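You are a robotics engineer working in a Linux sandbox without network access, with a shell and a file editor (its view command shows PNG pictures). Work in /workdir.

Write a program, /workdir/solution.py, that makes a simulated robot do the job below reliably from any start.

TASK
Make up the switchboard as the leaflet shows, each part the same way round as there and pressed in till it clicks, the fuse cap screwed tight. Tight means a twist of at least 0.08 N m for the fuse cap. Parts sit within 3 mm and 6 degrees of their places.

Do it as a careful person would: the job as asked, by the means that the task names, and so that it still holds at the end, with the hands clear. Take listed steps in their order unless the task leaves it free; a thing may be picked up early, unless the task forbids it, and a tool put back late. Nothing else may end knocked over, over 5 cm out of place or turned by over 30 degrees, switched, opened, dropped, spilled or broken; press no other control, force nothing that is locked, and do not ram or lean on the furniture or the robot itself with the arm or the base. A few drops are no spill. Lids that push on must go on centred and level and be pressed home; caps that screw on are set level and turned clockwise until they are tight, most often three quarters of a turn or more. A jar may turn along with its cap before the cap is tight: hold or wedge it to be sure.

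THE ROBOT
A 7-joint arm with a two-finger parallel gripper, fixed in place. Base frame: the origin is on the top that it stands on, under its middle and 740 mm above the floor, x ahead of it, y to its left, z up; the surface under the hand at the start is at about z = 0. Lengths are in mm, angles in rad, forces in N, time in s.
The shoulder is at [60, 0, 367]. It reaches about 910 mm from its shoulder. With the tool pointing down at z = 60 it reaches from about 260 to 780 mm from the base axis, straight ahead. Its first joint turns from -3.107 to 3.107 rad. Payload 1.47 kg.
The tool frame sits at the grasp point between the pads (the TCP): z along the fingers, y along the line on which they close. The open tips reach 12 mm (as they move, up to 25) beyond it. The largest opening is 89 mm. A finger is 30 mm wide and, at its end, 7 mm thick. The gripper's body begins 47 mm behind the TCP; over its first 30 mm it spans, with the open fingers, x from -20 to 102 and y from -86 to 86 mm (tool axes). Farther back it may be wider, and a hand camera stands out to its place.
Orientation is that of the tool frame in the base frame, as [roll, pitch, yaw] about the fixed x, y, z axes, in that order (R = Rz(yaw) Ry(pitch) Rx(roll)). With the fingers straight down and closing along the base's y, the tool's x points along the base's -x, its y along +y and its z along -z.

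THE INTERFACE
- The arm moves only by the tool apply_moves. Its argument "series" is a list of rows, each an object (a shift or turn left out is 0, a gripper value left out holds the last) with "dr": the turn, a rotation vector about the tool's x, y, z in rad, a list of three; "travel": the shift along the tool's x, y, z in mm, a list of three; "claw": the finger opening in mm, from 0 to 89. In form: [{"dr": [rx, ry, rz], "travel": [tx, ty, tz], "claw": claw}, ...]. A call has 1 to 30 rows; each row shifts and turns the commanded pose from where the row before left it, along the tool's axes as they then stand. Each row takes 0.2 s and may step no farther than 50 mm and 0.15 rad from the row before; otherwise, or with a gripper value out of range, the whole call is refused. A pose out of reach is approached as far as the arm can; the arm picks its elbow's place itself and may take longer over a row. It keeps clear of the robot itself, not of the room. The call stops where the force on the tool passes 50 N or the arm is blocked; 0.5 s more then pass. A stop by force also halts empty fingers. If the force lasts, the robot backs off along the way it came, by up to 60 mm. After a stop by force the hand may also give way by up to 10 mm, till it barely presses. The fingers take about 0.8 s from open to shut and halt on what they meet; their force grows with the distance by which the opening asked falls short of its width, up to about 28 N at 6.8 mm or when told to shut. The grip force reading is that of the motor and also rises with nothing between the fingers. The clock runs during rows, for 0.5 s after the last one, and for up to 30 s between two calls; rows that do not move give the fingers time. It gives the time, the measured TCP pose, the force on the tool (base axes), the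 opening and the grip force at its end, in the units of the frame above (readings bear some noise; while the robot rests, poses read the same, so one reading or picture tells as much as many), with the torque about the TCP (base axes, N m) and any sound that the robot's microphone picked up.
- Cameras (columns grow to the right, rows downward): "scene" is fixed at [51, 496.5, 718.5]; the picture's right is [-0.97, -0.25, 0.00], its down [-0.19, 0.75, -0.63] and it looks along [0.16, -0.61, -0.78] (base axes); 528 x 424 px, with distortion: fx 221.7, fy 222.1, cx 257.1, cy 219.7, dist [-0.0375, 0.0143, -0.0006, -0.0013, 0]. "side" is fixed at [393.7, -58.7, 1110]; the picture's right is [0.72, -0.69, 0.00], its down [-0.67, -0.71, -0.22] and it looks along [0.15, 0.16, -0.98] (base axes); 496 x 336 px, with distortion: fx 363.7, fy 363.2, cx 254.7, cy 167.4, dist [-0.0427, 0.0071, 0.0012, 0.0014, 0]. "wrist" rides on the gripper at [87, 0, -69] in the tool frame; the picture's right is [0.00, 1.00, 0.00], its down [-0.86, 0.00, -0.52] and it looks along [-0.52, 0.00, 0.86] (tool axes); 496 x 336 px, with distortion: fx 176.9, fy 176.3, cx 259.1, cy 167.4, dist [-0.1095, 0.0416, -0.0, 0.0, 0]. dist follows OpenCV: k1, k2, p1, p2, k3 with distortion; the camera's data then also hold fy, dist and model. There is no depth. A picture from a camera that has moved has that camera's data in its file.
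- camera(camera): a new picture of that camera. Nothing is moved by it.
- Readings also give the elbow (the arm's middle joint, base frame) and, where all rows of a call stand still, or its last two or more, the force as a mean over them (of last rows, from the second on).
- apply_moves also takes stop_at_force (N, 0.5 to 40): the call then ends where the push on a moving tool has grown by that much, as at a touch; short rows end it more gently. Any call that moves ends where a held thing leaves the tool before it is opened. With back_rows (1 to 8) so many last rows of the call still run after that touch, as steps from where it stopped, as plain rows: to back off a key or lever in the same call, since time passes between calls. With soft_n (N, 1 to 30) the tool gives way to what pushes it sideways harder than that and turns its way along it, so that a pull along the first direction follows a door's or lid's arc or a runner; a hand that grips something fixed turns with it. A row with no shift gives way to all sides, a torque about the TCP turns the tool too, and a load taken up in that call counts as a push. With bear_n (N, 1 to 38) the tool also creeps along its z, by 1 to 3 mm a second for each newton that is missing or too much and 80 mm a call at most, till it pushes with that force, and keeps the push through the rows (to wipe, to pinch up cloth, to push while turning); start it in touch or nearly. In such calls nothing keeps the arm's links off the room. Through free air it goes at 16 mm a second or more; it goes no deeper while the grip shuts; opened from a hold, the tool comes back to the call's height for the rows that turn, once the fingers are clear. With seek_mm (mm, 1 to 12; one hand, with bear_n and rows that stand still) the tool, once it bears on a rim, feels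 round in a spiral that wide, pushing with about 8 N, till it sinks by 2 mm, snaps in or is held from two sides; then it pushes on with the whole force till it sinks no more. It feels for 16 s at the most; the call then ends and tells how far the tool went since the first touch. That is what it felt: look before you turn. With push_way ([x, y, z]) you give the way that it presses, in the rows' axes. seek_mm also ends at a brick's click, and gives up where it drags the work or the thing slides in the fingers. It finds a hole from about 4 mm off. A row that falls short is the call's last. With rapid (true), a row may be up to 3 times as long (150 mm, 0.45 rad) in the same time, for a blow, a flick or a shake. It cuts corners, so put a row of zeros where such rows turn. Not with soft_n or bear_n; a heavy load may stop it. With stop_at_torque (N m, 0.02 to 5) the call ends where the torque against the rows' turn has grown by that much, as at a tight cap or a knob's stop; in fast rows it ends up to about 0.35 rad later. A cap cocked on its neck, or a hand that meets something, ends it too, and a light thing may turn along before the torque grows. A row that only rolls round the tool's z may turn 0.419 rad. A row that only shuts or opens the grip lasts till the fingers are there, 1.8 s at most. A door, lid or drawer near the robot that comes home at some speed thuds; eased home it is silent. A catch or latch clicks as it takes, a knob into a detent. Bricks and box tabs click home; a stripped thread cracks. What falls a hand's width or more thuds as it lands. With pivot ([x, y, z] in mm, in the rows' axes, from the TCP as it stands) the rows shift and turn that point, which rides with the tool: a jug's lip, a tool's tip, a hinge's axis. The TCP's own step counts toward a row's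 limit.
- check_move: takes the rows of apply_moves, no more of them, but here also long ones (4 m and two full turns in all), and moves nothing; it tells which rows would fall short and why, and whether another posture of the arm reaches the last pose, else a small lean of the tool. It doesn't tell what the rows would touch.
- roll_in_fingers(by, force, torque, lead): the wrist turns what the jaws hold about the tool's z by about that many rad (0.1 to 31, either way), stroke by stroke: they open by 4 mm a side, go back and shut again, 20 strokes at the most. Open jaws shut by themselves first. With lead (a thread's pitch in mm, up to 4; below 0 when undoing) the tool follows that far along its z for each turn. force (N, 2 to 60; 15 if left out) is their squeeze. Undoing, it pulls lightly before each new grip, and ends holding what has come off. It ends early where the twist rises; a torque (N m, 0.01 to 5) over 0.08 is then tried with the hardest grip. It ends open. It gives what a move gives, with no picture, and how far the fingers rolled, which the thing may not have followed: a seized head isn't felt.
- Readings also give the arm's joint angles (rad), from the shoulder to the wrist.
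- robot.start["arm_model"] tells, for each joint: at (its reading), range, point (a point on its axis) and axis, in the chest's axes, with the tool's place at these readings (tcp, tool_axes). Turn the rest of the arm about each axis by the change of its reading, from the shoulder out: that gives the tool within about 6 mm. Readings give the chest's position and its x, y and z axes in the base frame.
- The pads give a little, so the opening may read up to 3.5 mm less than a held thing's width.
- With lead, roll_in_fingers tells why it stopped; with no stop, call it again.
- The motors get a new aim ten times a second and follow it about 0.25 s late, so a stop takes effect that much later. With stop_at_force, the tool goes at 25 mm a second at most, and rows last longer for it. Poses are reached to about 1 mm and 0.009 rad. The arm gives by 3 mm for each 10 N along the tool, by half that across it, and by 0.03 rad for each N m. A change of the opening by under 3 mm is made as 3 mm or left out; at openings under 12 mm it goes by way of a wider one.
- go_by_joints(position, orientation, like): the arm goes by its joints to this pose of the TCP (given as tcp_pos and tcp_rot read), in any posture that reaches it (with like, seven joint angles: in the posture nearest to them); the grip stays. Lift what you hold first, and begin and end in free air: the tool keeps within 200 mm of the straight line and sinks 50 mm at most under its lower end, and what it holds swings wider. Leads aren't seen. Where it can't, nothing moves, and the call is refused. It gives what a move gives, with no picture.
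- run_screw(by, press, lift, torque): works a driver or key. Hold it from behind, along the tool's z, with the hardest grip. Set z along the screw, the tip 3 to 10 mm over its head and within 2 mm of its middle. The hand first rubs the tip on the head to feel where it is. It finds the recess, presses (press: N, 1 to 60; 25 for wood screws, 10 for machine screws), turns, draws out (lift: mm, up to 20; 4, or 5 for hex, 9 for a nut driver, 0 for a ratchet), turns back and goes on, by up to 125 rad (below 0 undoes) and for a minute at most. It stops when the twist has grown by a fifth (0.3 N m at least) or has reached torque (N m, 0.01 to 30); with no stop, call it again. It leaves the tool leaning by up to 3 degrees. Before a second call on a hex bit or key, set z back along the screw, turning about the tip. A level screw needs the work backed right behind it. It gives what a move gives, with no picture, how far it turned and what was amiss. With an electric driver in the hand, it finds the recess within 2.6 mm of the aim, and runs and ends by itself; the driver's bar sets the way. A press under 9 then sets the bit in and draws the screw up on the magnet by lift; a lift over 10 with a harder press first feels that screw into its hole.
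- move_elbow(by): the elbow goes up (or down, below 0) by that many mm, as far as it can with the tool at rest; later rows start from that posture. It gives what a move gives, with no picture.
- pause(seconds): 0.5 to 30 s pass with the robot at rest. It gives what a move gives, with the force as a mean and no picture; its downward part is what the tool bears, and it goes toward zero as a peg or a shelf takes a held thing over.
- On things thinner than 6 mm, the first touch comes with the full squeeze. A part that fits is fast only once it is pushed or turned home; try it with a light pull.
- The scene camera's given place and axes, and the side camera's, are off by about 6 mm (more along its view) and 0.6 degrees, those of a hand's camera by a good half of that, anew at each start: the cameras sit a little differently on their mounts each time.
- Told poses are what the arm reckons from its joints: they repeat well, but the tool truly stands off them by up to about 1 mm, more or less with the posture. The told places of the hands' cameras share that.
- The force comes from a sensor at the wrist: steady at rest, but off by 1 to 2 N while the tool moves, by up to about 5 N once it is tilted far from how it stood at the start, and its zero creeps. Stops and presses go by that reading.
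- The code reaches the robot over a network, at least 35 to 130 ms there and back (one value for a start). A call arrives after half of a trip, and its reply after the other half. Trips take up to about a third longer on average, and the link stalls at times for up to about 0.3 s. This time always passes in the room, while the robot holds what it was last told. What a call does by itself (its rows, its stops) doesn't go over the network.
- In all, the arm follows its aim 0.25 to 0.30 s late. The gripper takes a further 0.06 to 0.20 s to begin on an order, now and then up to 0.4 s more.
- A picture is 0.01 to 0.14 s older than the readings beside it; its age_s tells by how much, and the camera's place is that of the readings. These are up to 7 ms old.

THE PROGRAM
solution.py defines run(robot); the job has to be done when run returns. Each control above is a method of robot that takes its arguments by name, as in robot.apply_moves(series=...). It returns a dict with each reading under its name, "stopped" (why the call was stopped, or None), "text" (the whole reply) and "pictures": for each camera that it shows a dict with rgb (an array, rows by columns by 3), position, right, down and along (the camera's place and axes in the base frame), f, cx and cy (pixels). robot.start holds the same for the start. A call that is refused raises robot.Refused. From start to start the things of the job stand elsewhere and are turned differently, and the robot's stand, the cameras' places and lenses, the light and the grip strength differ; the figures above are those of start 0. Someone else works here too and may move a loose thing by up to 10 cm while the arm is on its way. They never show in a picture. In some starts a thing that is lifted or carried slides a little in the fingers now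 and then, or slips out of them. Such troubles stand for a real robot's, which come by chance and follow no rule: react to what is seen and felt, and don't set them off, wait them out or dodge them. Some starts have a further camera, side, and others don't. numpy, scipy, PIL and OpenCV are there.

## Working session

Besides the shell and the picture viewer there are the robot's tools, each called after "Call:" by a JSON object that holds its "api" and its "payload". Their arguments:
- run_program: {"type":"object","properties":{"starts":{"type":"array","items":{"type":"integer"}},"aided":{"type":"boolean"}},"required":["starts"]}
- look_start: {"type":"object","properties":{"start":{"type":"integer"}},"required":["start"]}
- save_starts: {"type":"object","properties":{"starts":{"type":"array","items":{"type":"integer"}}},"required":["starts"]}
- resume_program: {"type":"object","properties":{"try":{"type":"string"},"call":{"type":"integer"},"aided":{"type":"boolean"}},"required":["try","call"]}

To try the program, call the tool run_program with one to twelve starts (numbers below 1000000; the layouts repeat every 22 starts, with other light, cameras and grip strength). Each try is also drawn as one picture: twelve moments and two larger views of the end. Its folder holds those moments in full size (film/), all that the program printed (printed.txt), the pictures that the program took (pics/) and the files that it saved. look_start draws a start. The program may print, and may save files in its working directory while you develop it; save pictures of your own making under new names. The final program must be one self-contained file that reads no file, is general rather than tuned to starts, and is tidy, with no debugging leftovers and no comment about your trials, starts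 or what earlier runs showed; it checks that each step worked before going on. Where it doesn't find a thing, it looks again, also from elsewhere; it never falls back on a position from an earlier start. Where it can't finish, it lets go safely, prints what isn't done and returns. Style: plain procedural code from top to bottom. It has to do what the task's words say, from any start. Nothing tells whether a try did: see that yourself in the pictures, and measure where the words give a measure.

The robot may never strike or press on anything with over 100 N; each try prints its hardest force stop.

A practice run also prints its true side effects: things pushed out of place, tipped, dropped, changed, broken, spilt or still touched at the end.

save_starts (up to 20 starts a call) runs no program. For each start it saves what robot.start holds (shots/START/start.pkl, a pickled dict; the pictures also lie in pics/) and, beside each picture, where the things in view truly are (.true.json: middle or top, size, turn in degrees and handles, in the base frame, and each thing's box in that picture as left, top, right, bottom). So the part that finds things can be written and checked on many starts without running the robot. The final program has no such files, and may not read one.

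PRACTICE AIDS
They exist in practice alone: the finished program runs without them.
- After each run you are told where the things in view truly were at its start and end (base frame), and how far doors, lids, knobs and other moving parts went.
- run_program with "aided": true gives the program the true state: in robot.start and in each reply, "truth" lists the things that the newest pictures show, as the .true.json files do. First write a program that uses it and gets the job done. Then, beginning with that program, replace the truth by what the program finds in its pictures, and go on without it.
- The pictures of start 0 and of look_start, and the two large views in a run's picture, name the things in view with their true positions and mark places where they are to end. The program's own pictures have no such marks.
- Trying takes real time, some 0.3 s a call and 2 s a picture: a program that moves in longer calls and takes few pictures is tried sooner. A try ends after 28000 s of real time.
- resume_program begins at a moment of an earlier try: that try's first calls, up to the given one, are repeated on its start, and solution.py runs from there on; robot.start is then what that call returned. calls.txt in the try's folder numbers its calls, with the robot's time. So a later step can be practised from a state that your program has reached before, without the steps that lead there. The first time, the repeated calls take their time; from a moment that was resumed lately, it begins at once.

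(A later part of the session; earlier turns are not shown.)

```bash
cd /workdir; cat dev/p9_job.py
```

```text
# ---------------------------------------------------------------- handling

def release(extra):
    NOW['held'] = None
    set_opening(NOW['width'] + extra)


def check_hold():
    """Tells whether the part is still in the fingers; if not, it has to be looked for."""
    thing = NOW['held']
    if thing and not holding():
        log('LOST', thing['name'], NOW['opening'], carry(inverse(WORLD['kit']), held_pose()[0]).round())  # dev
        NOW['missed'] = thing['pose'] = placed(*held_pose()[0][:2], 20, yaw_of(held_pose()))
        if thing['name'] not in FRAMES:
            forget(thing)
        release(20)
        slide(shifted(NOW['tool'], UP * 30))
    return NOW['held'] is not None


def grasp(thing, plan):
    """From above a part, takes hold of it and lifts it. Tells whether that worked."""
    tool, back = plan['tool'], shifted(plan['tool'], plan['way'] * STANDOFF)
    arrived = apart(NOW['tool'], back)[0] < 2 or slide(back)
    arrived = arrived and (slide(tool, 5, stop_at_force=6) or apart(NOW['tool'], tool)[0] < 2)
    if arrived and thing['name'] == 'fuse' and abs(thing['pose'][1][2, 2]) < .6:
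        touch_down(5)
    if arrived:
        set_opening(0)
    log('grasp', arrived, (NOW['tool'][0] - tool[0]).round(1), NOW['opening'], 'of %.1f' % plan['width'])  # dev
    if not arrived or abs(NOW['opening'] - plan['width']) > 3:
        thing.setdefault('tried', []).append(tool)
        set_opening(plan['opening'])
        slide(back)
        return False
    thing['tried'] = []
    NOW.update(held=thing, width=NOW['opening'], grip=chain(plan['grip'], chain(inverse(tool), NOW['tool'])))
    slide(back, 25)
    return check_hold()


def set_down(rest):
    """Sets the held part on a free spot, in this rest."""
    thing = NOW['held']
    plan = set_down_plan(thing, NOW['grip'], NOW['width'], rest, free_spots(thing), obstacles(thing), .3)
    if plan is None:
        raise RuntimeError('no room was found to set the %s down' % thing['name'])
    arrived = fly(plan['hover'])
    if check_hold():
        if not arrived:
            raise RuntimeError('no way was found to set the %s down' % thing['name'])
        measure_grip(snapshot())
        part = held_pose(plan['tool'])
        height = carry(part, corners_in(thing['name']))[:, 2].min() - carry(plan['part'], corners_in(thing['name']))[:, 2].min()
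        slide(shifted(plan['tool'], UP * (6 - min(height, 0))))
        touch_down(14 - min(height, 0))
        log('set down', (NOW['tool'][0] - plan['tool'][0]).round(1), NOW['stopped'])  # dev
        part = held_pose()
        thing['pose'] = placed(*part[0][:2], plan['ground'], yaw_of(part)) if tilt_of(part) < .65 else part
        thing['play'] = WEDGED if thing['name'] == 'fuse' else None
        release(14)
        slide(shifted(NOW['tool'], plan['way'] * STANDOFF))
        inspect(thing, [snapshot()])


def take(name, place):
    """One try at getting a part into a grip in which it can be fitted. Returns that grip's plan, or None."""
    if not named(name):
        hunt(name)
    plans = [(fitting_plan(thing, place), thing) for thing in named(name)]
    plan, thing = min(plans, key=lambda pair: (not on_board(middle_of(pair[1])), pair[0]['cost'] if pair[0] else 20 + tilt_of(pair[1]['pose'])))
    views = []
    if name not in FRAMES and (not plan or plan['cost'] > 4):
        views = tour([(middle_of(thing), 200, spin) for spin in (-1.3, 1.3)])
        if views and not inspect(thing, views):
            return None
        plan = fitting_plan(thing, place)
        if not plan or plan['cost'] > 4 and name != 'fuse':
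            plan = staging_plan(thing) or plan
    if not plan:
        log('NO PLAN', name)  # dev
        if thing.get('play') == WEDGED:
            forget(thing)
        review(tour([(middle_of(thing), 230, spin) for spin in (-.7, .7)]))
        return None
    log('take', name, 'stage %d' % np.degrees(tilt_of(plan['rest'])) if 'rest' in plan else 'fit', 'cost %.1f lean %d open %d' % (plan['cost'], np.degrees(np.arccos(-plan['tool'][1][2, 2].clip(-1, 1))), plan['opening']))  # dev
    before = thing['pose']
    if not fly(plan['hover']):
        thing.setdefault('tried', []).append(plan['tool'])
        return None
    set_opening(plan['opening'])
    if not inspect(thing, [snapshot(), *views]):
        return None
    change = chain(thing['pose'], inverse(before))
    tool = chain(change, plan['tool'])
    distance, angle = apart(tool, plan['tool'])
    fresh = distance < 8 and angle < .2 and way_in(thing, tool, plan['width'], chain(tool, inverse(plan['grip'])), obstacles(thing), .5)
    if not fresh or not grasp(thing, {**plan, 'tool': tool, 'way': fresh['way']}):
        return None
    if 'rest' in plan:
        set_down(plan['rest'])
        return None
    return plan


# ---------------------------------------------------------------- fitting

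STEPS = [('neutral bar', -50, 0, 16), ('earth bar', 50, 0, 16), ('grid', 0, 0, 52),
         ('lamp', -82.25, 34, 43), ('fuse holder', -58.75, 34, 43),
         *[('light switch', x, 34, 43) for x in (-35.25, -11.75, 11.75)], ('bell push', 35.25, 34, 43), ('fan regulator', 70.5, 34, 43),
         ('socket', -70.5, -34, 43), ('socket', 0, -34, 43), ('charger', 70.5, -34, 43),
         ('power switch', -35.25, -34, 43), ('power switch', 35.25, -34, 43),
         ('face plate', 0, 0, 65.5), ('fuse', -58.75, 34, 56), ('knob', 70.5, 34, 75), ('fuse cap', -58.75, 34, 76)]
# How far above its seat a part first meets what takes it; 22 for the modules.
ENTRIES = {'neutral bar': 1.5, 'earth bar': 1.5, 'grid': 5, 'face plate': 12, 'fuse': 23, 'knob': 8, 'fuse cap': 12}
NUDGES = [(0, 0), (0, .9), (0, -.9), (.9, 0), (-.9, 0)]


def entry_of(name):
    return ENTRIES.get(name, 22)


def lift_of(seat):
    return held_pose()[0][2] - seat[0][2]


def thumb(name, seat, limit):
    """Feels for a part in its place and presses it with the fingertips, beside any stem or raised end. Tells whether it is home."""
    opening, aside = 20 if name == 'fan regulator' else 0, (4, -6, 0) if size_of(name)[0] == 23 else (0, 0, 0)
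    top = max(high for _, outline, _, high in SHAPES[name][:1 if opening else None] if outline[:, 1].min() < 1)
    spot = carry(seat, (0, 0, top + fingertip(opening))) + WORLD['board'][1] @ aside
    postures = [joints_for((spot + UP * 45, WORLD['board'][1] @ down(yaw))) for yaw in (0, np.pi)]
    joints = min((joints for joints in postures if joints is not None), key=lambda joints: abs(joints[6] - NOW['joints'][6]))
    hover = forward(joints)[0]
    if (apart(NOW['tool'], hover)[0] > 80 or apart(NOW['tool'], hover)[1] > .5) and not fly(joints):
        return False
    set_opening(opening)
    reach((spot + UP * (NOW['lift'] + 4), hover[1]))
    met = touch_down(NOW['lift'] + 9)
    NOW['lift'] = NOW['tool'][0][2] - spot[2]
    log('thumb %.1f' % NOW['lift'], end=' ')  # dev
    if met and NOW['lift'] < entry_of(name) + 2:
        if name == 'face plate' and NOW['lift'] > 4:
            act([{}] * 2, bear_n=6, seek_mm=6)
            log('drag', (NOW['tool'][0] - spot).round(1), NOW['stopped'], end=' ')  # dev
        press(spot[2] - 3, limit)
        NOW['lift'] = NOW['depth'] - spot[2]
    slide(hover)
    log('thumb lift %.1f' % NOW['lift'])  # dev
    return -2.8 < NOW['lift'] < (3 if NOW['clicks'] or name == 'fuse' else .6)


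def press_home(name, seat):
    """Presses a part that lies in its place, harder if need be. Tells whether it is home."""
    return any(NOW['lift'] > -2.8 and thumb(name, seat, limit) for limit in ((6,) if name == 'fuse' else (26, 36)))


def screw_cap():
    """Turns the cap, which rests on its holder, till it is tight; one that binds early is undone first. Tells whether it got tight."""
    act([{}] * 4, bear_n=4)
    rolled = 0
    for _ in range(5):
        reply = note(NOW['robot'].roll_in_fingers(by=12, force=20, torque=.14, lead=1))
        rolled += reply['fingers rolled']
        log('rolled', rolled, NOW['tool'][0])  # dev
        if 'torque asked for' in (reply['stopped'] or ''):
            if rolled > 4:
                return True
            note(NOW['robot'].roll_in_fingers(by=-rolled - 2, force=20, lead=-1))
            rolled = 0
    return False


def lead_in(name, seat):
    """Brings the held part into its place, as far as the fingers may go. Tells whether it is in."""
    entry, floor = entry_of(name), lowest_lift(seat, NOW['grip'], NOW['width'], obstacles(NOW['held']))
    for nudge in NUDGES:
        goal = chain(shifted(seat, seat[1] @ (*nudge, 0)), NOW['grip'])
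        reach(shifted(goal, UP * (entry + 2.5)))
        NOW['clicks'] = 0
        log('floor %.1f' % floor, end=' ')  # dev
        met = holding() and touch_down(min(entry + 2.5 - floor, 16 if name == 'fuse cap' else 8))
        log('probe %.1f' % lift_of(seat), met, end=' ')  # dev
        if not holding():
            return False
        if met and lift_of(seat) > max(entry - 2.5, floor + 1.5) and not name.endswith('bar'):
            act([{}] * 2, bear_n=4, seek_mm=3, push_way=list(-UP @ NOW['tool'][1]))
            log('seek %.1f' % lift_of(seat), (seat[1].T @ (held_pose()[0] - seat[0]))[:2].round(1), end=' ')  # dev
            if lift_of(seat) > max(entry - 2.5, floor + 1.5):
                slide(shifted(NOW['tool'], UP * 5))
                continue
        NOW['lift'] = lift_of(seat)
        if name not in (*FRAMES, 'knob', 'fuse cap') and not NOW['clicks']:
            press(goal[0][2] + floor, 5 if name == 'fuse' or floor > 1.5 else 24)
            NOW['lift'] = NOW['depth'] - goal[0][2]
        if NOW['clicks'] or not name.endswith('bar'):
            return True
        slide(shifted(NOW['tool'], UP * 5))
    return name in FRAMES


def put_in(place):
    """Fits the held part at its place on the board. Tells whether it is home."""
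    thing = NOW['held']
    name, hover = thing['name'], UP * max(entry_of(thing['name']) + 25, 80 - place[0][2])
    entered = fly(joints_for(chain(shifted(chain(WORLD['board'], place), hover), NOW['grip'])))
    if not check_hold():
        return False
    if entered:
        view = snapshot()
        entered = measure_grip(view) or name in (*FRAMES, 'fuse')
        if name not in FRAMES:
            measure_board([view])
    seat = chain(WORLD['board'], place)
    if not (entered and lead_in(name, seat)):
        if check_hold():
            slide(shifted(NOW['tool'], hover))
            set_down(placed())
        return False
    home = screw_cap() if name == 'fuse cap' else (NOW['clicks'] or name == 'fuse') and NOW['lift'] < 2.5
    release(7)
    slide(shifted(NOW['tool'], UP * 35))
    home = home or name != 'fuse cap' and press_home(name, seat)
    thing.update(pose=shifted(seat, UP * max(NOW['lift'], 0)), play=IN_HOLE)
    if home:
        forget(thing)
    return home


def lies_in(name, pose, seat):
    """Whether a part lies in the mouth of its place, or deeper."""
    mouth = shifted(seat, UP * np.clip((pose[0] - seat[0])[2], 0, entry_of(name) + 2))
    offsets = [apart(chain(pose, placed(yaw=spin)), mouth) for spin in same_turns(name)]
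    return any(distance < (5 if name == 'face plate' else 2) and angle < (.2 if name in ROUND else .1) for distance, angle in offsets)


def fell_in(name, place):
    """Looks round for a part that has gone missing. Tells whether it fell into its place and was pressed home there."""
    last, seat = NOW.pop('missed'), chain(WORLD['board'], place)
    log('missed', name)  # dev
    if name in FRAMES:
        find_frame(*named(name))
    else:
        for distance, spins_to_try in ((300, (-1.3, 0, 1.3)), (240, (-1.9, -.6, .7))):
            views = tour([((*last[0][:2], 25), distance, spin) for spin in spins_to_try])
            left = review(views)
            rummage(name, views, last, True)
            look_closer(left[:3])
            if name not in missing():
                break
    inside = [thing for thing in named(name) if lies_in(name, thing['pose'], seat)]
    hidden = name in missing() and np.hypot(*(last[0] - seat[0])[:2]) < 40
    NOW['lift'] = entry_of(name) + 5
    home = (inside or hidden) and name != 'fuse cap' and not name.endswith('bar') and press_home(name, seat)
    if home and inside:
        forget(inside[0])
    return home


def fit(name, place):
    """Gets a part of this name home at its place, trying anew after a mishap."""
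    if name in FRAMES:
        measure_board(tour([(WORLD['board'][0] + UP * 60, 220, spin) for spin in (-1.5, 1.5)]))
        log_truth(name, chain(WORLD['board'], place))  # dev
    NOW['clicks'] = 0
    for _ in range(20):
        plan = take(name, place)
        if plan and put_in(chain(place, placed(yaw=plan['spin']))) or 'missed' in NOW and fell_in(name, place):
            WORLD['open'].remove(name)
            WORLD['fitted'].append((name, place))
            log_fitted(name, place)  # dev
            return
    raise RuntimeError('the %s did not go home' % name)


def withdraw():
    """Sets down what the hand still holds and takes the hand clear."""
    try:
        if holding():
            set_down(placed())
    except Exception:
        slide(shifted(NOW['tool'], -UP * 200), 8, stop_at_force=4)
        release(14)
    slide(shifted(NOW['tool'], -NOW['tool'][1][:, 2] * 80))


def run(robot):
    NOW['robot'] = robot
    note(robot.start)
    read_arm(robot.start)  # final
    if 'arm_model' in robot.start: read_arm(robot.start)  # dev
    WORLD['open'] = [name for name, *_ in STEPS]
    try:
        survey()  # final
        for name, *spot in STEPS:  # final
        if not resume(robot):  # dev
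            survey()  # dev
        for name, *spot in STEPS[len(WORLD['fitted']):]:  # dev
            log_step(name)  # dev
            fit(name, placed(*spot))
    except Exception as trouble:
        import traceback; isinstance(trouble, RuntimeError) or log(traceback.format_exc())  # dev
        print('Stopped: %s. Not fitted: %s.' % (trouble, ', '.join(WORLD['open'])))
    withdraw()
    log_end()  # dev
```

```bash
cd /workdir; cat dev/p4_find.py
```

```text
# ---------------------------------------------------------------- finding the kit and its parts

WORLD = {'things': [], 'fitted': [], 'open': []}
FLOOR = (-640, -400, 640, 330)
RESTS = [turn(v) for v in ((0, 0, 0), (0, np.pi / 2, 0), (0, -np.pi / 2, 0), (np.pi / 2, 0, 0), (-np.pi / 2, 0, 0), (0, np.pi, 0))]
SIZES = {name: max(1.3 * cv2.contourArea(np.float32(pieces[0][1])), 140) for name, pieces in SHAPES.items()}
# How far a part that does not lie on flat ground may have shifted and turned since it was last seen.
IN_HOLE, WEDGED = (2, 2, .01, .3, .3, .01), (2, 2, .5, .5, .5, .5)
HOMES = {'grid': placed(-255, 127, 19), 'face plate': placed(255, 127, 24)}


def spins(angles):
    return Rotation.from_rotvec(np.outer(angles, UP)).as_matrix()


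def find_kit(view):
    """The kit's likeliest pose in a wide view, with how well it matches."""
    view.update(code=colour_codes(view), range=view['free'] * 1500.)
    view['usual'] = CAMERA['suits'].max(0)[view['code']] - 1.2
    patches = [('cream', 0, 0, 57, 100, 60), ('grey', -255, 127, 32, 100, 8), ('gold', 255, 127, 32, 100, 8),
               *[(stuff, x, y, 32, 100, 4) for stuff, x in (('grey', -255), ('gold', 255)) for y in (62, 192)],
               ('mat', 0, 150, 12, 110, 35), ('mat', -270, -50, 12, 100, 50), ('mat', 270, -50, 12, 100, 50),
               ('wood', 0, -170, 0, 300, 35)]
    model = np.array([(x + a * (2 * u - 1), y + b * (2 * v - 1), z, 0, 0, 1, 1, STUFF[stuff])
                      for stuff, x, y, z, a, b in patches for u in spread(7, 1) for v in spread(b, 20)], np.float32)

    def score(states):
        return likeness(model, states * (1, 1, 0), spins(states[:, 2]), [view])

    spots = np.mgrid[-300:900:22, -800:800:22, 57:58].reshape(3, -1).T.astype(np.float32)
    index, seen = lookup(view, spots)
    pale = cv2.blur(np.float32(CAMERA['suits'][STUFF['cream'], view['code']] > view['usual']), (11, 11))
    spots = spots[seen & (pale.take(index) > .6) & (np.hypot(spots[:, 0], spots[:, 1]) < 850)]
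    states = np.array([(x, y, yaw) for x, y, _ in spots for yaw in np.arange(0, 2 * np.pi, .11)]).reshape(-1, 3)
    if not len(states):
        return 0, None
    scores = np.concatenate([score(batch) for batch in np.array_split(states, 1 + len(states) // 2000)])
    match, state = max((climb(score, states[k], (12, 12, .06), 6) for k in np.argsort(-scores)[:8]), key=lambda found: found[0])
    return match, placed(*state[:2], 0, state[2])


def sharpen_kit(kit, views):
    """Moves the kit's pose till the box, the grid and the plate cover their pixels."""
    rows = [surface('box', 10)] + [surface(name, 7) + np.r_[home[0], np.zeros(5)] for name, home in HOMES.items()]
    model = np.vstack([part[part[:, 5] > -.5] for part in rows]).astype(np.float32)
    for view in views:
        explain(view, [])
    _, state = climb(lambda states: likeness(model, states * (1, 1, 0), spins(states[:, 2]), views),
                     (*kit[0][:2], yaw_of(kit)), (18, 18, .05), 8, 64)
    return placed(*state[:2], 0, state[2])


def set_kit(kit):
    WORLD['kit'] = WORLD['board'] = kit
    leaflet = chain(kit, (np.array([0., 215, 0]), turn((-np.pi / 6, 0, 0))))
    WORLD['fixed'] = [('box', kit), ('mat', kit), ('stand', placed()), ('leaflet', leaflet)]
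    WORLD['bounds'] = [('table', kit), ('walls', kit), ('box margin', kit), ('easel', leaflet)]


def known(but=None):
    """All things whose places are known, as (name, pose)."""
    fitted = [(name, chain(WORLD['board'], place)) for name, place in WORLD['fitted']]
    return WORLD['fixed'] + fitted + [(thing['name'], thing['pose']) for thing in WORLD['things'] if thing is not but]


def height_map(things):
    """The top of what stands at each mm of the kit's frame."""
    heights, slabs = np.zeros((FLOOR[3] - FLOOR[1], FLOOR[2] - FLOOR[0]), np.float32), []
    for name, pose in things:
        if name not in ('leaflet', 'stand'):
            slabs += [carry(chain(inverse(WORLD['kit']), pose), corners_of(piece)) for piece in SHAPES[name]]
    for corners in sorted(slabs, key=lambda corners: corners[:, 2].max()):
        cv2.fillConvexPoly(heights, cv2.convexHull(np.int32(np.round(corners[:, :2] - FLOOR[:2]))), float(corners[:, 2].max()))
    return heights


def ground_under(heights, points):
    spots = (points[..., :2] - WORLD['kit'][0][:2]) @ WORLD['kit'][1][:2, :2] - FLOOR[:2] + .5
    return heights[spots[..., 1].astype(int).clip(0, heights.shape[0] - 1), spots[..., 0].astype(int).clip(0, heights.shape[1] - 1)]


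def resting(name, heights, spots, rotations):
    """The positions at which a part, so turned and with its centre over these spots, touches the ground."""
    hull = np.vstack([surface(name, 7)[:, :3], *[corners_of(piece) for piece in SHAPES[name][:2]]])
    positions = np.c_[spots, np.zeros(len(spots))] - rotations @ centre_of(name)
    points = hull @ rotations.transpose(0, 2, 1) + positions[:, None]
    return positions + np.outer((ground_under(heights, points) - points[..., 2]).max(1), UP)


def best_views(views, point, count):
    """The views that show a point best, and not all from one side."""
    ring = point + np.array([(0, 0, 10), (18, 0, 0), (-18, 0, 0), (0, 18, 0), (0, -18, 0)], np.float32)
    worth = [lookup(view, ring)[1].mean() ** 2 * (eye_of(view)[0] - point)[2] / np.linalg.norm(eye_of(view)[0] - point) ** 2.5
             for view in views]
    return [views[k] for k in np.argsort(worth)[::-1][:count] if worth[k] > .25 * max(worth)]


def strange_spots(views, heights, margin):
    """Places where something unexplained stands in all the views that show them, largest first."""
    x, y = np.mgrid[-490 - margin:490 + margin:2.5, -240 - margin:212 + margin:2.5]
    points = carry(WORLD['kit'], np.stack([x, y, 0 * x], -1))
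    points[..., 2] = ground_under(heights, points) + 7
    points, strange, weight = points.astype(np.float32), 0, 1e-3
    made = np.maximum(*[CAMERA['suits'][k:STUFF['mat']:3].max(0) for k in (0, 2)])
    for view in views:
        index, seen = lookup(view, points)
        sight = eye_of(view)[0] - points
        worth = seen * (250 * sight[..., 2] / (sight ** 2).sum(-1)) ** 3
        strange, weight = strange + worth * (made[view['code']] > view['usual'] + .3).take(index), weight + worth
    solid = (ndimage.uniform_filter(strange / weight, 3) > .65) & (weight > .15) & in_play(points) & ~on_board(points)
    inner = ndimage.gaussian_filter(ndimage.distance_transform_edt(solid), 1.5)
    spots = []
    while inner.max() > .9 and len(spots) < 40:
        peak = np.unravel_index(inner.argmax(), inner.shape)
        apart_by = np.hypot(x - x[peak], y - y[peak])
        mass = inner ** 2 * (apart_by < 20)
        spots.append(np.tensordot(mass, points, 2) / mass.sum())
        inner[apart_by < 16 + 3 * inner[peak]] = 0
    return spots


def settle(name, views, heights, spot, rotation, play=(4, 4, .2, .2, .2), rounds=6, gap=5):
    """Improves a guess at how a part lies. Returns its likeness and pose."""
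    def poses(states):
        rotations = Rotation.from_rotvec(states[:, 2:]).as_matrix() @ rotation
        return resting(name, heights, states[:, :2], rotations), rotations

    def score(states):
        positions, rotations = poses(states)
        return likeness(surface(name, gap), positions, rotations, views) - 15 * (positions + rotations @ centre_of(name))[:, 2]

    _, state = climb(score, (*spot[:2], 0, 0, 0), play, rounds, 80)
    positions, rotations = poses(state[None])
    return likeness_at(name, (positions[0], rotations[0]), views), (positions[0], rotations[0])


def guesses(names, views, heights, spot):
    """The likeliest ways in which parts of these names could lie at a spot, as (likeness, pose, name)."""
    around = spins(np.arange(16) * np.pi / 8 + RANDOM.random())
    slope = np.cross(ground_under(heights, spot + 36 * around[:, :, 0]).clip(0, 14) @ around[:, :, 0], UP)
    lies = [(np.eye(3), rest) for rest in RESTS]
    if np.linalg.norm(slope) > 14:
        lies += [(turn(slope / np.linalg.norm(slope) * angle), RESTS[0]) for angle in (.4, .8, -.4, -.8)]
    rough, shifts = [], np.tile([(0, 0, 0), (6, 0, 0), (-6, 0, 0), (0, 6, 0), (0, -6, 0)], (16, 1))
    for name, (k, (tip, rest)) in itertools.product(names, enumerate(lies)):
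        if name not in ROUND or k not in (2, 3, 4, 5):
            rotations = np.repeat(tip @ around @ rest, 5, 0)
            along = rotations[:, :, 0] * np.tile((0, 9, -9, 18, -18), 16)[:, None]
            spots = (spot + (along if name.endswith('bar') else shifts))[:, :2]
            scores = likeness(surface(name, 7), resting(name, heights, spots, rotations), rotations, views)
            rough.append((scores.max() + (200 if k == 0 else 0), name, spots[scores.argmax()], rotations[scores.argmax()]))
    rough.sort(key=lambda guess: -guess[0])
    rough = [guess for guess in rough if guess[1] not in ROUND][:6] + [guess for guess in rough if guess[1] in ROUND][:3]
    found = [(*settle(name, views, heights, start, rotation), name) for _, name, start, rotation in rough]
    return sorted(found, key=lambda guess: -guess[0])


def look_alikes(name):
    """The shifts and turns after which a part looks nearly the same."""
    if name.endswith('bar'):
        return [placed(x) for x in (0, -10.5, 10.5)]
    if name in ROUND:
        return [placed(), (2 * centre_of(name), RESTS[5])]
    count = 4 if name in ('fan regulator', 'socket', 'charger') else 2 if name.endswith(('switch', 'push')) else 1
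    return [placed(yaw=2 * np.pi * k / count) for k in range(count)]


def marks_shown(name, pose, views):
    """How much darker a part's marks and holes show than the face round them, from 0 to 1; .2 if no view faces them."""
    ratios, cross = [], np.array([(1, 0), (0, 1), (-1, 0), (0, -1)])
    for (_, outline, low, high), view in itertools.product([piece for piece in SHAPES[name] if piece[0] == 'mark'], views):
        half = np.ptp(outline, axis=0) / 2
        points = carry(pose, np.c_[outline.mean(0) + np.vstack([cross * half * .4, cross * (half + 2.2)]), np.full(8, high)])
        sight = eye_of(view)[0] - points[0]
        if np.sign(low) * sight @ pose[1][:, 2] > .4 * np.linalg.norm(sight) and lookup(view, points)[1].all():
            shades = cv2.remap(view['rgb'], np.float32(project(eye_of(view), points))[None], None, cv2.INTER_LINEAR)[0].mean(1) + 5
            ratios.append(shades[:4].mean() / np.median(shades[4:]))
    return 1 - np.mean(ratios) if ratios else .2


def grounded(name, pose, heights, eye):
    """A pose, slid along the line of sight till the part touches the ground."""
    sight = pose[0] - eye[0]
    for _ in range(4):
        rest = resting(name, heights, carry(pose, centre_of(name))[None, :2], pose[1][None])[0]
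        pose = shifted(pose, sight / sight[2] * np.clip(.6 * (rest - pose[0])[2], -3, 3))
    return pose


def levelled(name, rotation):
    """The nearest turn in which a part lies on one of its flats, and how far off that is."""
    sides = [np.r_[-rotation[2, :2], 0] + 1e-9] if name in ROUND else [*np.eye(3)[:2], *-np.eye(3)[:2]]
    taper = .09 if size_of(name)[1] == 45 else 0
    normals = np.array([-UP, UP, *[side / np.linalg.norm(side) - taper * UP for side in sides]]) @ rotation.T
    lowest = normals[normals[:, 2].argmin()]
    angle, axis = np.arctan2(np.hypot(*lowest[:2]), -lowest[2]), np.cross(UP, lowest)
    return turn(axis * angle / (np.linalg.norm(axis) + 1e-9)) @ rotation, angle


def polish(name, views, heights, rough):
    """The exact pose of a part that lies about so, its marks the right way round, and how well it matches."""
    if name in ROUND and rough[1][2, 2] < 0:
        rough = chain(rough, look_alikes(name)[1])
    fits, even = [], np.ptp(ground_under(heights, carry(rough, corners_in(name) * (1.2, 1.2, 1)))) < 1
    for pose in [chain(rough, change) for change in look_alikes(name)[:1 if name == 'fuse' else 4]]:
        level, off = levelled(name, pose[1])
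        if off < .3:
            flat = resting(name, heights, carry(pose, centre_of(name))[None, :2], level[None])[0], level
            fits.append(align(views, name, flat, (3, 3, .2, .01, .01, 3), rounds=9))
        if off > .1:
            fit, share = align(views, name, pose, (3, 3, 1, 2, 2, 3), rounds=12)
            if len(views) == 1:
                fit, share = align(views, name, grounded(name, fit, heights, eye_of(views[0])), (3, 3, .2, 1, 1, 1))
            fits.append((fit, share - (.1 if even else .03)))
    return max(fits, key=lambda fit: fit[1] + .4 * marks_shown(name, fit[0], views))


def likeness_at(name, pose, views):
    return likeness(surface(name, 2), pose[0][None], pose[1][None], views)[0]


def identify(views, heights, spot, expected=None):
    """What could lie at a spot: for each likely name, how well it matches and its pose."""
    names = sorted(set(WORLD['open']) - {*FRAMES, 'fuse'} | ({expected['name']} if expected else set()))
    found = guesses(names, views, heights, spot) if views and names else []
    fits = [(expected['name'], *polish(expected['name'], views, heights, expected['pose']))] if expected and found else []
    for match, rough, name in found:
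        if match > max(.1 * SIZES[name], .7 * found[0][0]) and not any(
                share > .72 and SIZES[other] == SIZES[name] for other, _, share in fits):
            fits.append((name, *polish(name, views, heights, rough)))
    if not fits:
        return {}
    first, pose, _ = max(fits, key=lambda fit: fit[2] + .5 * likeness_at(*fit[:2], views) / max(found[0][0], 1))
    for name in names:
        if name != first and SIZES[name] == SIZES[first] and likeness_at(name, pose, views) > .65 * likeness_at(first, pose, views):
            fits.append((name, *polish(name, views, heights, pose)))
    matches, options = [likeness_at(name, pose, views) for name, pose, _ in fits], {}
    for (name, pose, share), match in zip(fits, matches):
        quality = share + .3 * min(match / SIZES[name], 1.5) + .5 * match / max(*matches, found[0][0], 1)
        if share > .4 and quality > options.get(name, (1.15,))[0]:
            options[name] = quality, pose
    if not options and expected and fits[0][2] > .6 and matches[0] > 0:
        options[fits[0][0]] = 1.15, fits[0][1]
    return options


def rummage(name, views, last, likely):
    """Tries a missing part in all attitudes round a pose, and enters it if it is there.

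    This finds the thin fuse; where the part is likely to be, it also finds one that has tumbled onto the board.
    """
    centre, thin, heights, fits = centre_of(name), name == 'fuse', height_map(known()), []
    if name not in missing() or not views or not (thin or likely and on_board(last[0], 40)):
        return
    play, others = np.array([4, 4, 4, .2, .2, .2]) / (3 if thin else 1), solids(known())
    for view in views:
        explain(view, known())

    def score(middles, rotations):
        return likeness(surface(name, 4 if thin else 6), middles - rotations @ centre, rotations, views)

    def tried(middle, rotation):
        pose, share = align(views, name, (middle - rotation @ centre, rotation), np.full(6, 3), rounds=12)
        middle, match = carry(pose, centre), likeness_at(name, pose, views) / SIZES[name]
        standing = thin and abs(pose[1][2, 2]) > .97
        plain = in_play(middle) and (match > 1.2 or likely and on_board(middle) != standing)
        room = gap(solids([(name, pose)]), others)
        doubt = min(2 * match, .1 * (room + 15)) if name in ROUND else .1 * (room + 3.5)
        return plain * (share + .4 * marks_shown(name, pose, views) + min(.3 * match, .2) + min(doubt, 0)), share, pose

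    for rest in [RESTS[0], *([RESTS[1]] * 6 if thin else RESTS)]:
        tips = RANDOM.normal(size=(12000, 3)) * RANDOM.choice((0, 0, .4), (12000, 1))
        rotations = spins(RANDOM.uniform(0, 7, 12000)) @ Rotation.from_rotvec(tips).as_matrix() @ rest
        middles = RANDOM.normal((*last[0][:2], 72 + size_of(name).min() / 3), (55, 55, 0) if thin else (25, 25, 8), (12000, 3))
        if thin:
            middles[:, 2] = ground_under(heights, middles) + 3 + 13 * abs(rotations[:, 2, 2]) * RANDOM.integers(2, size=12000)
        scores = np.concatenate([score(middles[k:k + 2000], rotations[k:k + 2000]) for k in range(0, 12000, 2000)])
        for k in np.argsort(-scores)[:5]:
            _, state = climb(lambda states: score(states[:, :3], Rotation.from_rotvec(states[:, 3:]).as_matrix() @ rotations[k]),
                             (*middles[k], 0, 0, 0), play, 8, 80)
            fits.append(tried(state[:3], turn(state[3:]) @ rotations[k]))
    for x, y, z in itertools.product((0, -.45, .45), (0, -.45, .45), (28, 40) if thin else (63, 74, 85)):
        fits.append(tried(np.r_[last[0][:2], z], last[1] @ turn((x, y, 0))))
    fits = sorted(fits, key=lambda fit: fit[0])[-8:]
    for change, k in itertools.product((look_alikes(name) * 16)[:16], range(8)):
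        pose, nudge = chain(fits[k][2], change), RANDOM.normal(size=6) * play * .6
        fits[k] = max(fits[k], tried(carry(pose, centre) + nudge[:3], turn(nudge[3:]) @ pose[1]), key=lambda fit: fit[0])
    quality, share, pose = max(fits, key=lambda fit: fit[0])
    log('q %.2f rummage share %.2f like %.2f marks %.2f' % (quality, share, likeness_at(name, pose, views) / SIZES[name], marks_shown(name, pose, views)), carry(inverse(WORLD['kit']), carry(pose, centre)).round(), 't%d' % np.degrees(tilt_of(pose)))  # dev
    DEV['last'] = pose  # dev
    if share > .65 and quality > .8:
        WORLD['things'].append({'name': name, 'pose': pose, 'options': {name: (1 + share, pose)}, 'play': WEDGED})


def named(name):
    return [thing for thing in WORLD['things'] if thing['name'] == name]


def missing():
    return {name for name in WORLD['open'] if len(named(name)) < WORLD['open'].count(name)}


def on_board(points, margin=0):
    """Whether points lie over the board, once the grid closes it."""
    return (abs(carry(inverse(WORLD['board']), points)[..., :2]) < np.add((113, 75), margin)).all(-1) & (len(WORLD['fitted']) > 2)


def in_play(points):
    """Whether a part could lie at these points: neither behind the leaflet nor in the robot's stand."""
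    x, y, _ = np.moveaxis(carry(inverse(WORLD['kit']), points), -1, 0)
    return (y < np.where(abs(x) < 260, 207, 330)) & (np.hypot(points[..., 0], points[..., 1]) > 140)


def assign():
    """Gives each thing the name that suits it, so that no name is used more often than it is wanted."""
    things, names = WORLD['things'], WORLD['open']
    table = np.array([[thing['options'].get(name, (0,))[0] for name in names] for thing in things]).reshape(len(things), len(names))
    WORLD['things'] = []
    for row, column in zip(*optimize.linear_sum_assignment(table, maximize=True)):
        if table[row, column] > 0:
            thing = things[row]
            if thing.get('name') != names[column]:
                thing.update(name=names[column], pose=thing['options'][names[column]][1])
            WORLD['things'].append(thing)


def add_thing(options):
    """Enters a thing, unless a better match already stands in its place."""
    name = max(options, key=lambda name: options[name][0])
    new = {'name': name, 'pose': options[name][1], 'options': options}
    for thing in WORLD['things']:
        if thing['name'] not in FRAMES and np.linalg.norm(middle_of(thing) - middle_of(new)) < 17:
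            if max(quality for quality, _ in thing['options'].values()) < options[name][0]:
                thing.update(new)
            return
    WORLD['things'].append(new)


def middle_of(thing):
    return carry(thing['pose'], centre_of(thing['name']))


def discover(views, margin=0):
    """Enters the parts that the views show and that are not yet known. Returns the spots that stay unexplained."""
    for view in views:
        explain(view, known())
    heights, left = height_map(known()), []
    for spot in strange_spots(views, heights, margin):
        inside = [depth_in(piece, carry(inverse(thing['pose']), [spot]))[0] > -8
                  for thing in WORLD['things'] if thing['name'] not in FRAMES for piece in SHAPES[thing['name']]]
        if not any(inside):
            options = identify(best_views(views, spot, 3), heights, spot)
            if options:
                add_thing(options)
            else:
                left.append(spot)
    assign()
    return left
```

```bash
cd /workdir; cat dev/p8_look.py dev/p5_room.py
```

```text
# ---------------------------------------------------------------- looking

ROUNDS = ((0, 140), (-260, 100), (-380, -60), (-200, -90), (0, -140), (200, -90), (380, -60), (260, 100))
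OUTSKIRTS = ((-500, 150), (-500, -200), (-250, -280), (0, -280), (250, -280), (500, -200), (500, 150))
LEVEL = (20, 20, .01, .01, .01, 10)


def measure_box(rough, views):
    """Measures the box, and how the camera sits on its mount, from many first guesses. Returns the best share and pose."""
    fits = []
    for x, y in itertools.product(range(-16, 17, 8), repeat=2):
        CAMERA['error'] = np.zeros(6)
        (kit,), share = fit_edges(views, [(edges_of('box'), chain(rough, placed(x, y)), 1)], (8, 6, 4, 2), LEVEL, True)
        fits.append((share, kit, CAMERA['error']))
    share, kit, CAMERA['error'] = max(fits, key=lambda fit: fit[0])
    return share, kit


def locate_kit():
    """Finds the kit and measures the box. Returns the close views that were taken."""
    for target in ((430, 0, 0), (350, -300, 0), (350, 300, 0), (100, -450, 0), (100, 450, 0)):
        wide = tour([(target, 540, 0)])
        match = 0
        for level in (1.1, .85, 1.4):
            if wide and match < 45:
                learn_colours(level * CAMERA['cast'])
                match, kit = find_kit(wide[0])
        log('kit match', match)  # dev
        if match >= 45:
            set_kit(kit)
            views = tour([(kit[0] + UP * 40, 260, spin) for spin in (-1.5, 0, 1.5)])
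            share, kit = measure_box(sharpen_kit(kit, wide + views), views)
            log('box share', share, kit[0], yaw_of(kit))  # dev
            if share > .85:
                floor = carry(kit, [(x, y, 15) for x in range(-70, 71, 10) for y in (-30, -22, 22, 30)])
                learn_colours(np.mean([np.median(pixels(view['rgb'], project(eye_of(view), floor)), 0) for view in views], 0)
                              / (200, 193, 173))
                set_kit(kit)
                return views
            CAMERA['error'] = np.zeros(6)
    raise RuntimeError('the kit was not found')


def locate_frame(thing, views):
    """Measures where the grid or the plate lies, searching round its last place if need be. Tells whether it was found."""
    name, rough, heights = thing['name'], thing['pose'], height_map(known(thing))
    level = placed(yaw=yaw_of(rough))[1]
    for view in views:
        explain(view, known(thing))
    for scatter in (0, 30, 70):
        if scatter:
            spots = thing['pose'][0] + RANDOM.normal(size=(6, 3)) * scatter
            close = best_views(views, thing['pose'][0], 3) or views
            _, rough = max((settle(name, close, heights, spot, level, (30, 30, .15, .15, .2), 14, 9) for spot in spots),
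                           key=lambda found: found[0])
        play = (10, 10, 5, 5, 5, 5) if scatter or tilt_of(rough) > .02 else LEVEL
        (pose,), share = fit_edges(views, [(edges_of(name), rough, 0)], (4, 3, 2, 1.5), play)
        log(name, 'scatter', scatter, 'share %.2f' % share)  # dev
        if share > .55:
            thing['pose'] = pose
            return True
    return False


def find_frame(thing):
    """Looks round the last place of the grid or the plate, from several sides, till it is found."""
    spot = thing['pose'][0]
    for distance, spins_to_try in ((320, (-1.2, 0, 1.2)), (420, (-.6, .6, 1.8)), (260, (-1.8, -.3, .9))):
        views = tour([(spot, distance, spin) for spin in spins_to_try])
        if views and locate_frame(thing, views):
            return True
    raise RuntimeError('the %s was not found' % thing['name'])


def look_closer(spots):
    """Takes two more looks at each spot and enters what is there, while parts are missing."""
    for spot in spots:
        if missing():
            log('closer', carry(inverse(WORLD['kit']), spot).round())  # dev
            discover(tour([(spot, 210, spin) for spin in (-.8, .8)]), 120)


def survey():
    """Finds the kit and all its parts, and calibrates the camera on the way."""
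    views = locate_kit()
    views += tour([(carry(WORLD['kit'], (x, y, 25)), 290, 0) for x, y in ROUNDS])
    for name, home in (*HOMES.items(), ('fuse', placed(0, 150, 12))):
        pose = chain(WORLD['kit'], home)
        WORLD['things'].append({'name': name, 'pose': pose, 'options': {name: (9, pose)}, 'play': IN_HOLE})
    frames = [thing for thing in WORLD['things'][:2] if locate_frame(thing, views)]
    poses, _ = fit_edges(views, [(edges_of('box'), WORLD['kit'], 1)] + [(edges_of(thing['name']), thing['pose'], 1) for thing in frames],
                         (4, 3, 2, 1.5), LEVEL, True)
    set_kit(poses[0])
    for thing, pose in zip(frames, poses[1:]):
        thing['pose'] = pose
    look_closer(discover(views)[:5])
    log_world()  # dev


def forget(thing):
    WORLD['things'] = [other for other in WORLD['things'] if other is not thing]


def review(views):
    """Forgets the parts that the views show to be gone, and enters the new ones. Returns the unexplained spots."""
    for thing in [thing for thing in WORLD['things'] if thing['name'] not in FRAMES and not thing.get('play')]:
        close = [view for view in views if np.linalg.norm(eye_of(view)[0] - middle_of(thing)) < 330]
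        for view in close:
            explain(view, known(thing))
        close = [view for view in close if lookup(view, carry(thing['pose'], corners_in(thing['name'])))[1].mean() > .7]
        if close and likeness_at(thing['name'], thing['pose'], close) < .1 * SIZES[thing['name']]:
            log('gone', thing['name'])  # dev
            forget(thing)
    return discover(views, 120)


def hunt(name):
    """Looks all over the table for a part."""
    log('hunt', name)  # dev
    rounds = [[(carry(WORLD['kit'], (x, y, 25)), 290, spin) for x, y in ((0, 0), *ROUNDS)] for spin in (0, 1.2)]
    rounds.append([(carry(WORLD['kit'], (x, y, 0)), 330, 0) for x, y in OUTSKIRTS])
    for targets in rounds:
        views = tour(targets)
        left = review(views)
        for target, _, _ in targets:
            rummage(name, best_views(views, target + UP * 50, 3), placed(*target), False)
        if not named(name):
            look_closer(left[:4])
        if named(name):
            return
    raise RuntimeError('the %s was not found' % name)


def inspect(thing, views):
    """Measures a loose part anew and checks what it is. Tells whether it is still known under its name."""
    name, before = thing['name'], thing['pose']
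    if name in FRAMES:
        return locate_frame(thing, views) or find_frame(thing)
    for view in views:
        explain(view, known(thing))
    if thing.get('play') and len(thing.get('tried', [])) < 4:
        pose, share = align(views, name, before, thing['play'])
        options = {name: (1 + share, pose)} if share > .2 else {}
    else:
        options = identify(views, height_map(known(thing)), middle_of(thing), thing)
    log('inspect', name, {k: round(float(v[0]), 2) for k, v in options.items()})  # dev
    earlier = {other: quality for other, (quality, _) in thing['options'].items()}
    for other, (quality, pose) in options.items():
        options[other] = quality + .5 * max(earlier.get(other, 0) - max(earlier.values()), -.2), pose
    thing.update(options=options, name=None)
    assign()
    if thing['name'] != name:
        NOW['missed'] = before
        return False
    pose = thing['pose']
    unsure = abs(pose[1][2, 2]) < .6 and (name in ROUND or marks_shown(name, pose, views) < .3)
    twins = [chain(chain(pose, change), placed(yaw=spin)) for change in look_alikes(name)[:4 if unsure else 1] for spin in same_turns(name)]
    thing['pose'] = min(twins, key=lambda twin: apart(twin, before)[1])
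    log_truth(name, thing['pose'], before)  # dev
    return True


def hide(view, things):
    """Masks what these things cover in a view."""
    if things:
        view['free'] = view['free'] & ~ndimage.binary_dilation(trace(eye_of(view), things)[1], iterations=3)


def measure_board(views):
    """Measures the board's place by its topmost frame."""
    name, place = [('box', placed()), *[part for part in WORLD['fitted'] if part[0] in FRAMES]][-1]
    for view in views:
        if name == 'grid':
            hide(view, [(other, chain(WORLD['board'], spot)) for other, spot in WORLD['fitted'][3:]])
        if NOW['held']:
            hide(view, [(NOW['held']['name'], held_pose())])
    (pose,), share = fit_edges(views, [(edges_of(name), chain(WORLD['board'], place), int(name == 'box'))],
                               (3, 2, 1.5), (1, 1, .01, .01, .01, 1))
    log('board %.2f' % share, (chain(inverse(WORLD['kit']), chain(pose, inverse(place)))[0][:2]).round(1), '%.2f' % np.degrees(yaw_of(pose) - yaw_of(WORLD['kit'])), end=' ')  # dev
    if share > .4:
        WORLD['board'] = chain(pose, inverse(place))


def measure_grip(view):
    """Checks whether the part has slid in the fingers, and notes how it sits now. Tells whether it could be made out."""
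    name, start, axes = NOW['held']['name'], held_pose(), NOW['tool'][1]
    explain(view, [])
    if name in FRAMES:
        (pose,), share = fit_edges([view], [(edges_of(name), start, 0)], (8, 5, 3, 2, 1.5), (3, 3, 2, 5, 5, 1))
        slid = share > .4 and (apart(pose, start)[0] > 2.5 or apart(pose, start)[1] > .012)
        before = share  # dev
    else:
        before = align([view], name, start, (.5, .5, .4, .1, .1, .2), axes, 4)[1]
        guesses = [shifted(start, shift) for shift in (0 * UP, -4 * UP, -8 * UP, 5 * axes[:, 0], -5 * axes[:, 0])]
        pose, share = max((align([view], name, guess, (2, .5, 4, .2, 3, .3), axes, 10) for guess in guesses[:1 if before > .5 else 5]),
                          key=lambda fit: fit[1])
        slid = share > max(before + .2, .55)
    log('grip %.2f %.2f' % (before, share), 'SLID' * bool(slid), (axes.T @ (pose[0] - start[0])).round(1), np.degrees(axes.T @ turn_of(pose[1] @ start[1].T)).round(0), end=' ')  # dev
    if slid:
        NOW['grip'] = chain(inverse(pose), NOW['tool'])
    return share > .15

# ---------------------------------------------------------------- reach and room

ARM = {}
STEERED = [0, 1, 3, 4, 5, 6]


def read_arm(start):
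    model, chest = start['arm_model'], (np.array(start['chest position']), np.array(start['chest axes']).T)
    axes, limits = np.array(model['axis']) @ chest[1].T, np.array(model['range']) + (.08, -.08)
    limits[3, 0] = .6
    ARM.update(at=np.array(model['at']), limits=limits, points=carry(chest, model['point']),
               axes=axes / np.linalg.norm(axes, axis=1)[:, None],
               tool=chain(chest, (np.array(model['tcp']), Rotation.from_matrix(np.array(model['tool_axes']).T).as_matrix())))


def forward(joints):
    """The tool's pose at these joint angles, and a point on each joint's axis and its direction."""
    link, points, axes = placed(), [], []
    for point, axis, angle in zip(ARM['points'], ARM['axes'], joints - ARM['at']):
        points.append(link[1] @ point + link[0])
        axes.append(link[1] @ axis)
        rotation = turn(axis * angle)
        link = chain(link, (point - rotation @ point, rotation))
    return chain(link, ARM['tool']), np.array(points), np.array(axes)


def bearing(point):
    """The direction in which a point lies from the shoulder, and how far out."""
    x, y = (point - ARM['points'][0])[:2]
    return np.arctan2(y, x), np.hypot(x, y)


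def joints_for(pose, seed=None):
    """Joint angles with the elbow straight up that bring the tool to a pose, or None."""
    position, axes = pose
    if seed is None:
        way, spin = bearing(position - 167 * axes[:, 2])[0], np.arctan2(axes[1, 0] + axes[0, 1], axes[0, 0] - axes[1, 1])
        seed = way, .2, 0, 1.8, 0, 1.2, (way - spin + np.pi) % (2 * np.pi) - np.pi
    joints = np.array(seed, float)
    for _ in range(25):
        tool, points, ways = forward(joints)
        miss = np.r_[(position - tool[0]) / 300, cv2.Rodrigues(axes @ tool[1].T)[0].ravel()]
        if np.linalg.norm(miss) < 1e-3:
            return joints
        slopes = np.vstack([np.cross(ways, tool[0] - points).T / 300, ways.T])[:, STEERED]
        step = np.linalg.solve(slopes.T @ slopes + 1e-3 * np.eye(6), slopes.T @ miss)
        joints[STEERED] += step * min(1, .5 / abs(step).max())
        joints = joints.clip(*ARM['limits'].T)
    return None


def own_boxes(name):
    """Boxes that enclose a shape, each as rows of its three axes, its centre and its half sizes."""
    if (name, 'boxes') not in MODELS:
        boxes = []
        for _, outline, low, high in SHAPES[name]:
            centre, half = (*outline.mean(0), (low + high) / 2), np.r_[np.ptp(outline, axis=0), high - low] / 2
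            if len(outline) > 8:
                boxes += [np.vstack([turn(UP * k * np.pi / 4), centre, half * (1, .42, 1)]) for k in range(4)]
            elif high - low > .6:
                boxes.append(np.vstack([np.eye(3), centre, half]))
        MODELS[name, 'boxes'] = np.array(boxes)
    return MODELS[name, 'boxes']


def solids(things):
    """The enclosing boxes of (name, pose) pairs."""
    rows = []
    for name, pose in things:
        boxes = own_boxes(name).copy()
        boxes[:, :4] = boxes[:, :4] @ pose[1].T
        boxes[:, 3] += pose[0]
        rows.append(boxes)
    return np.concatenate(rows)


def hand(tool, opening):
    return solids(fingers(tool, opening) + [('palm', tool)])


def forearm(joints):
    points = forward(joints)[1]
    return solids([('link', (spot, WORLD['kit'][1])) for spot in np.linspace(points[3], points[4], 4)[2:]])


def obstacles(but=None):
    return solids(known(but) + WORLD['bounds'])


def gaps(ours, theirs, shifts, enough=12.):
    """The least distance between two sets of boxes for each shift of the first: at most enough, below 0 where they meet."""
    offsets = np.einsum('jak,ijk->ija', theirs[:, :3], ours[:, None, 3] - theirs[:, 3])
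    distances = (abs(offsets) - theirs[:, 4]).max(2) - np.linalg.norm(ours[:, 4], axis=1)[:, None]
    rows, columns = np.nonzero(distances < enough + np.linalg.norm(shifts, axis=1).max())
    a, b = ours[rows], theirs[columns]
    ways = np.concatenate([a[:, :3], b[:, :3], np.cross(a[:, :3, None], b[:, None, :3]).reshape(-1, 9, 3)], 1)
    lengths = np.linalg.norm(ways, axis=2, keepdims=True)
    ways = np.where(lengths > 1e-3, ways / (lengths + 1e-9), a[:, :1])
    spans = sum(abs(ways @ box[:, :3].transpose(0, 2, 1)) @ box[:, 4, :, None] for box in (a, b))
    return (abs(ways @ (a - b)[:, 3, :, None] + ways @ shifts.T) - spans).max(1).min(0, initial=enough)


def gap(ours, theirs, enough=12.):
    return gaps(ours, theirs, np.zeros((1, 3)), enough)[0]


def view_pose(target, distance, spin=0.):
    """Joint angles from which the wrist camera looks at a point, or None."""
    way = bearing(target)[0]
    for lean in (0, .2, -.2, .4, -.4, .6, -.6, .8, 1.):
        axes = turn(UP * way) @ turn((0, -lean, 0)) @ down(spin)
        tool = target - axes @ ((87, 0, -69) + distance * np.array([-.24, 0, .97])), axes
        joints = joints_for(tool)
        if joints is None or not .7 < joints[3] < 2.8 or gap(hand(tool, 89), solids([('stand', placed())]), 45) < 40:
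            continue
        if 'kit' not in WORLD or gap(np.vstack([hand(tool, 89), forearm(joints)]), obstacles(), 25) > 20:
            return joints
    return None
```

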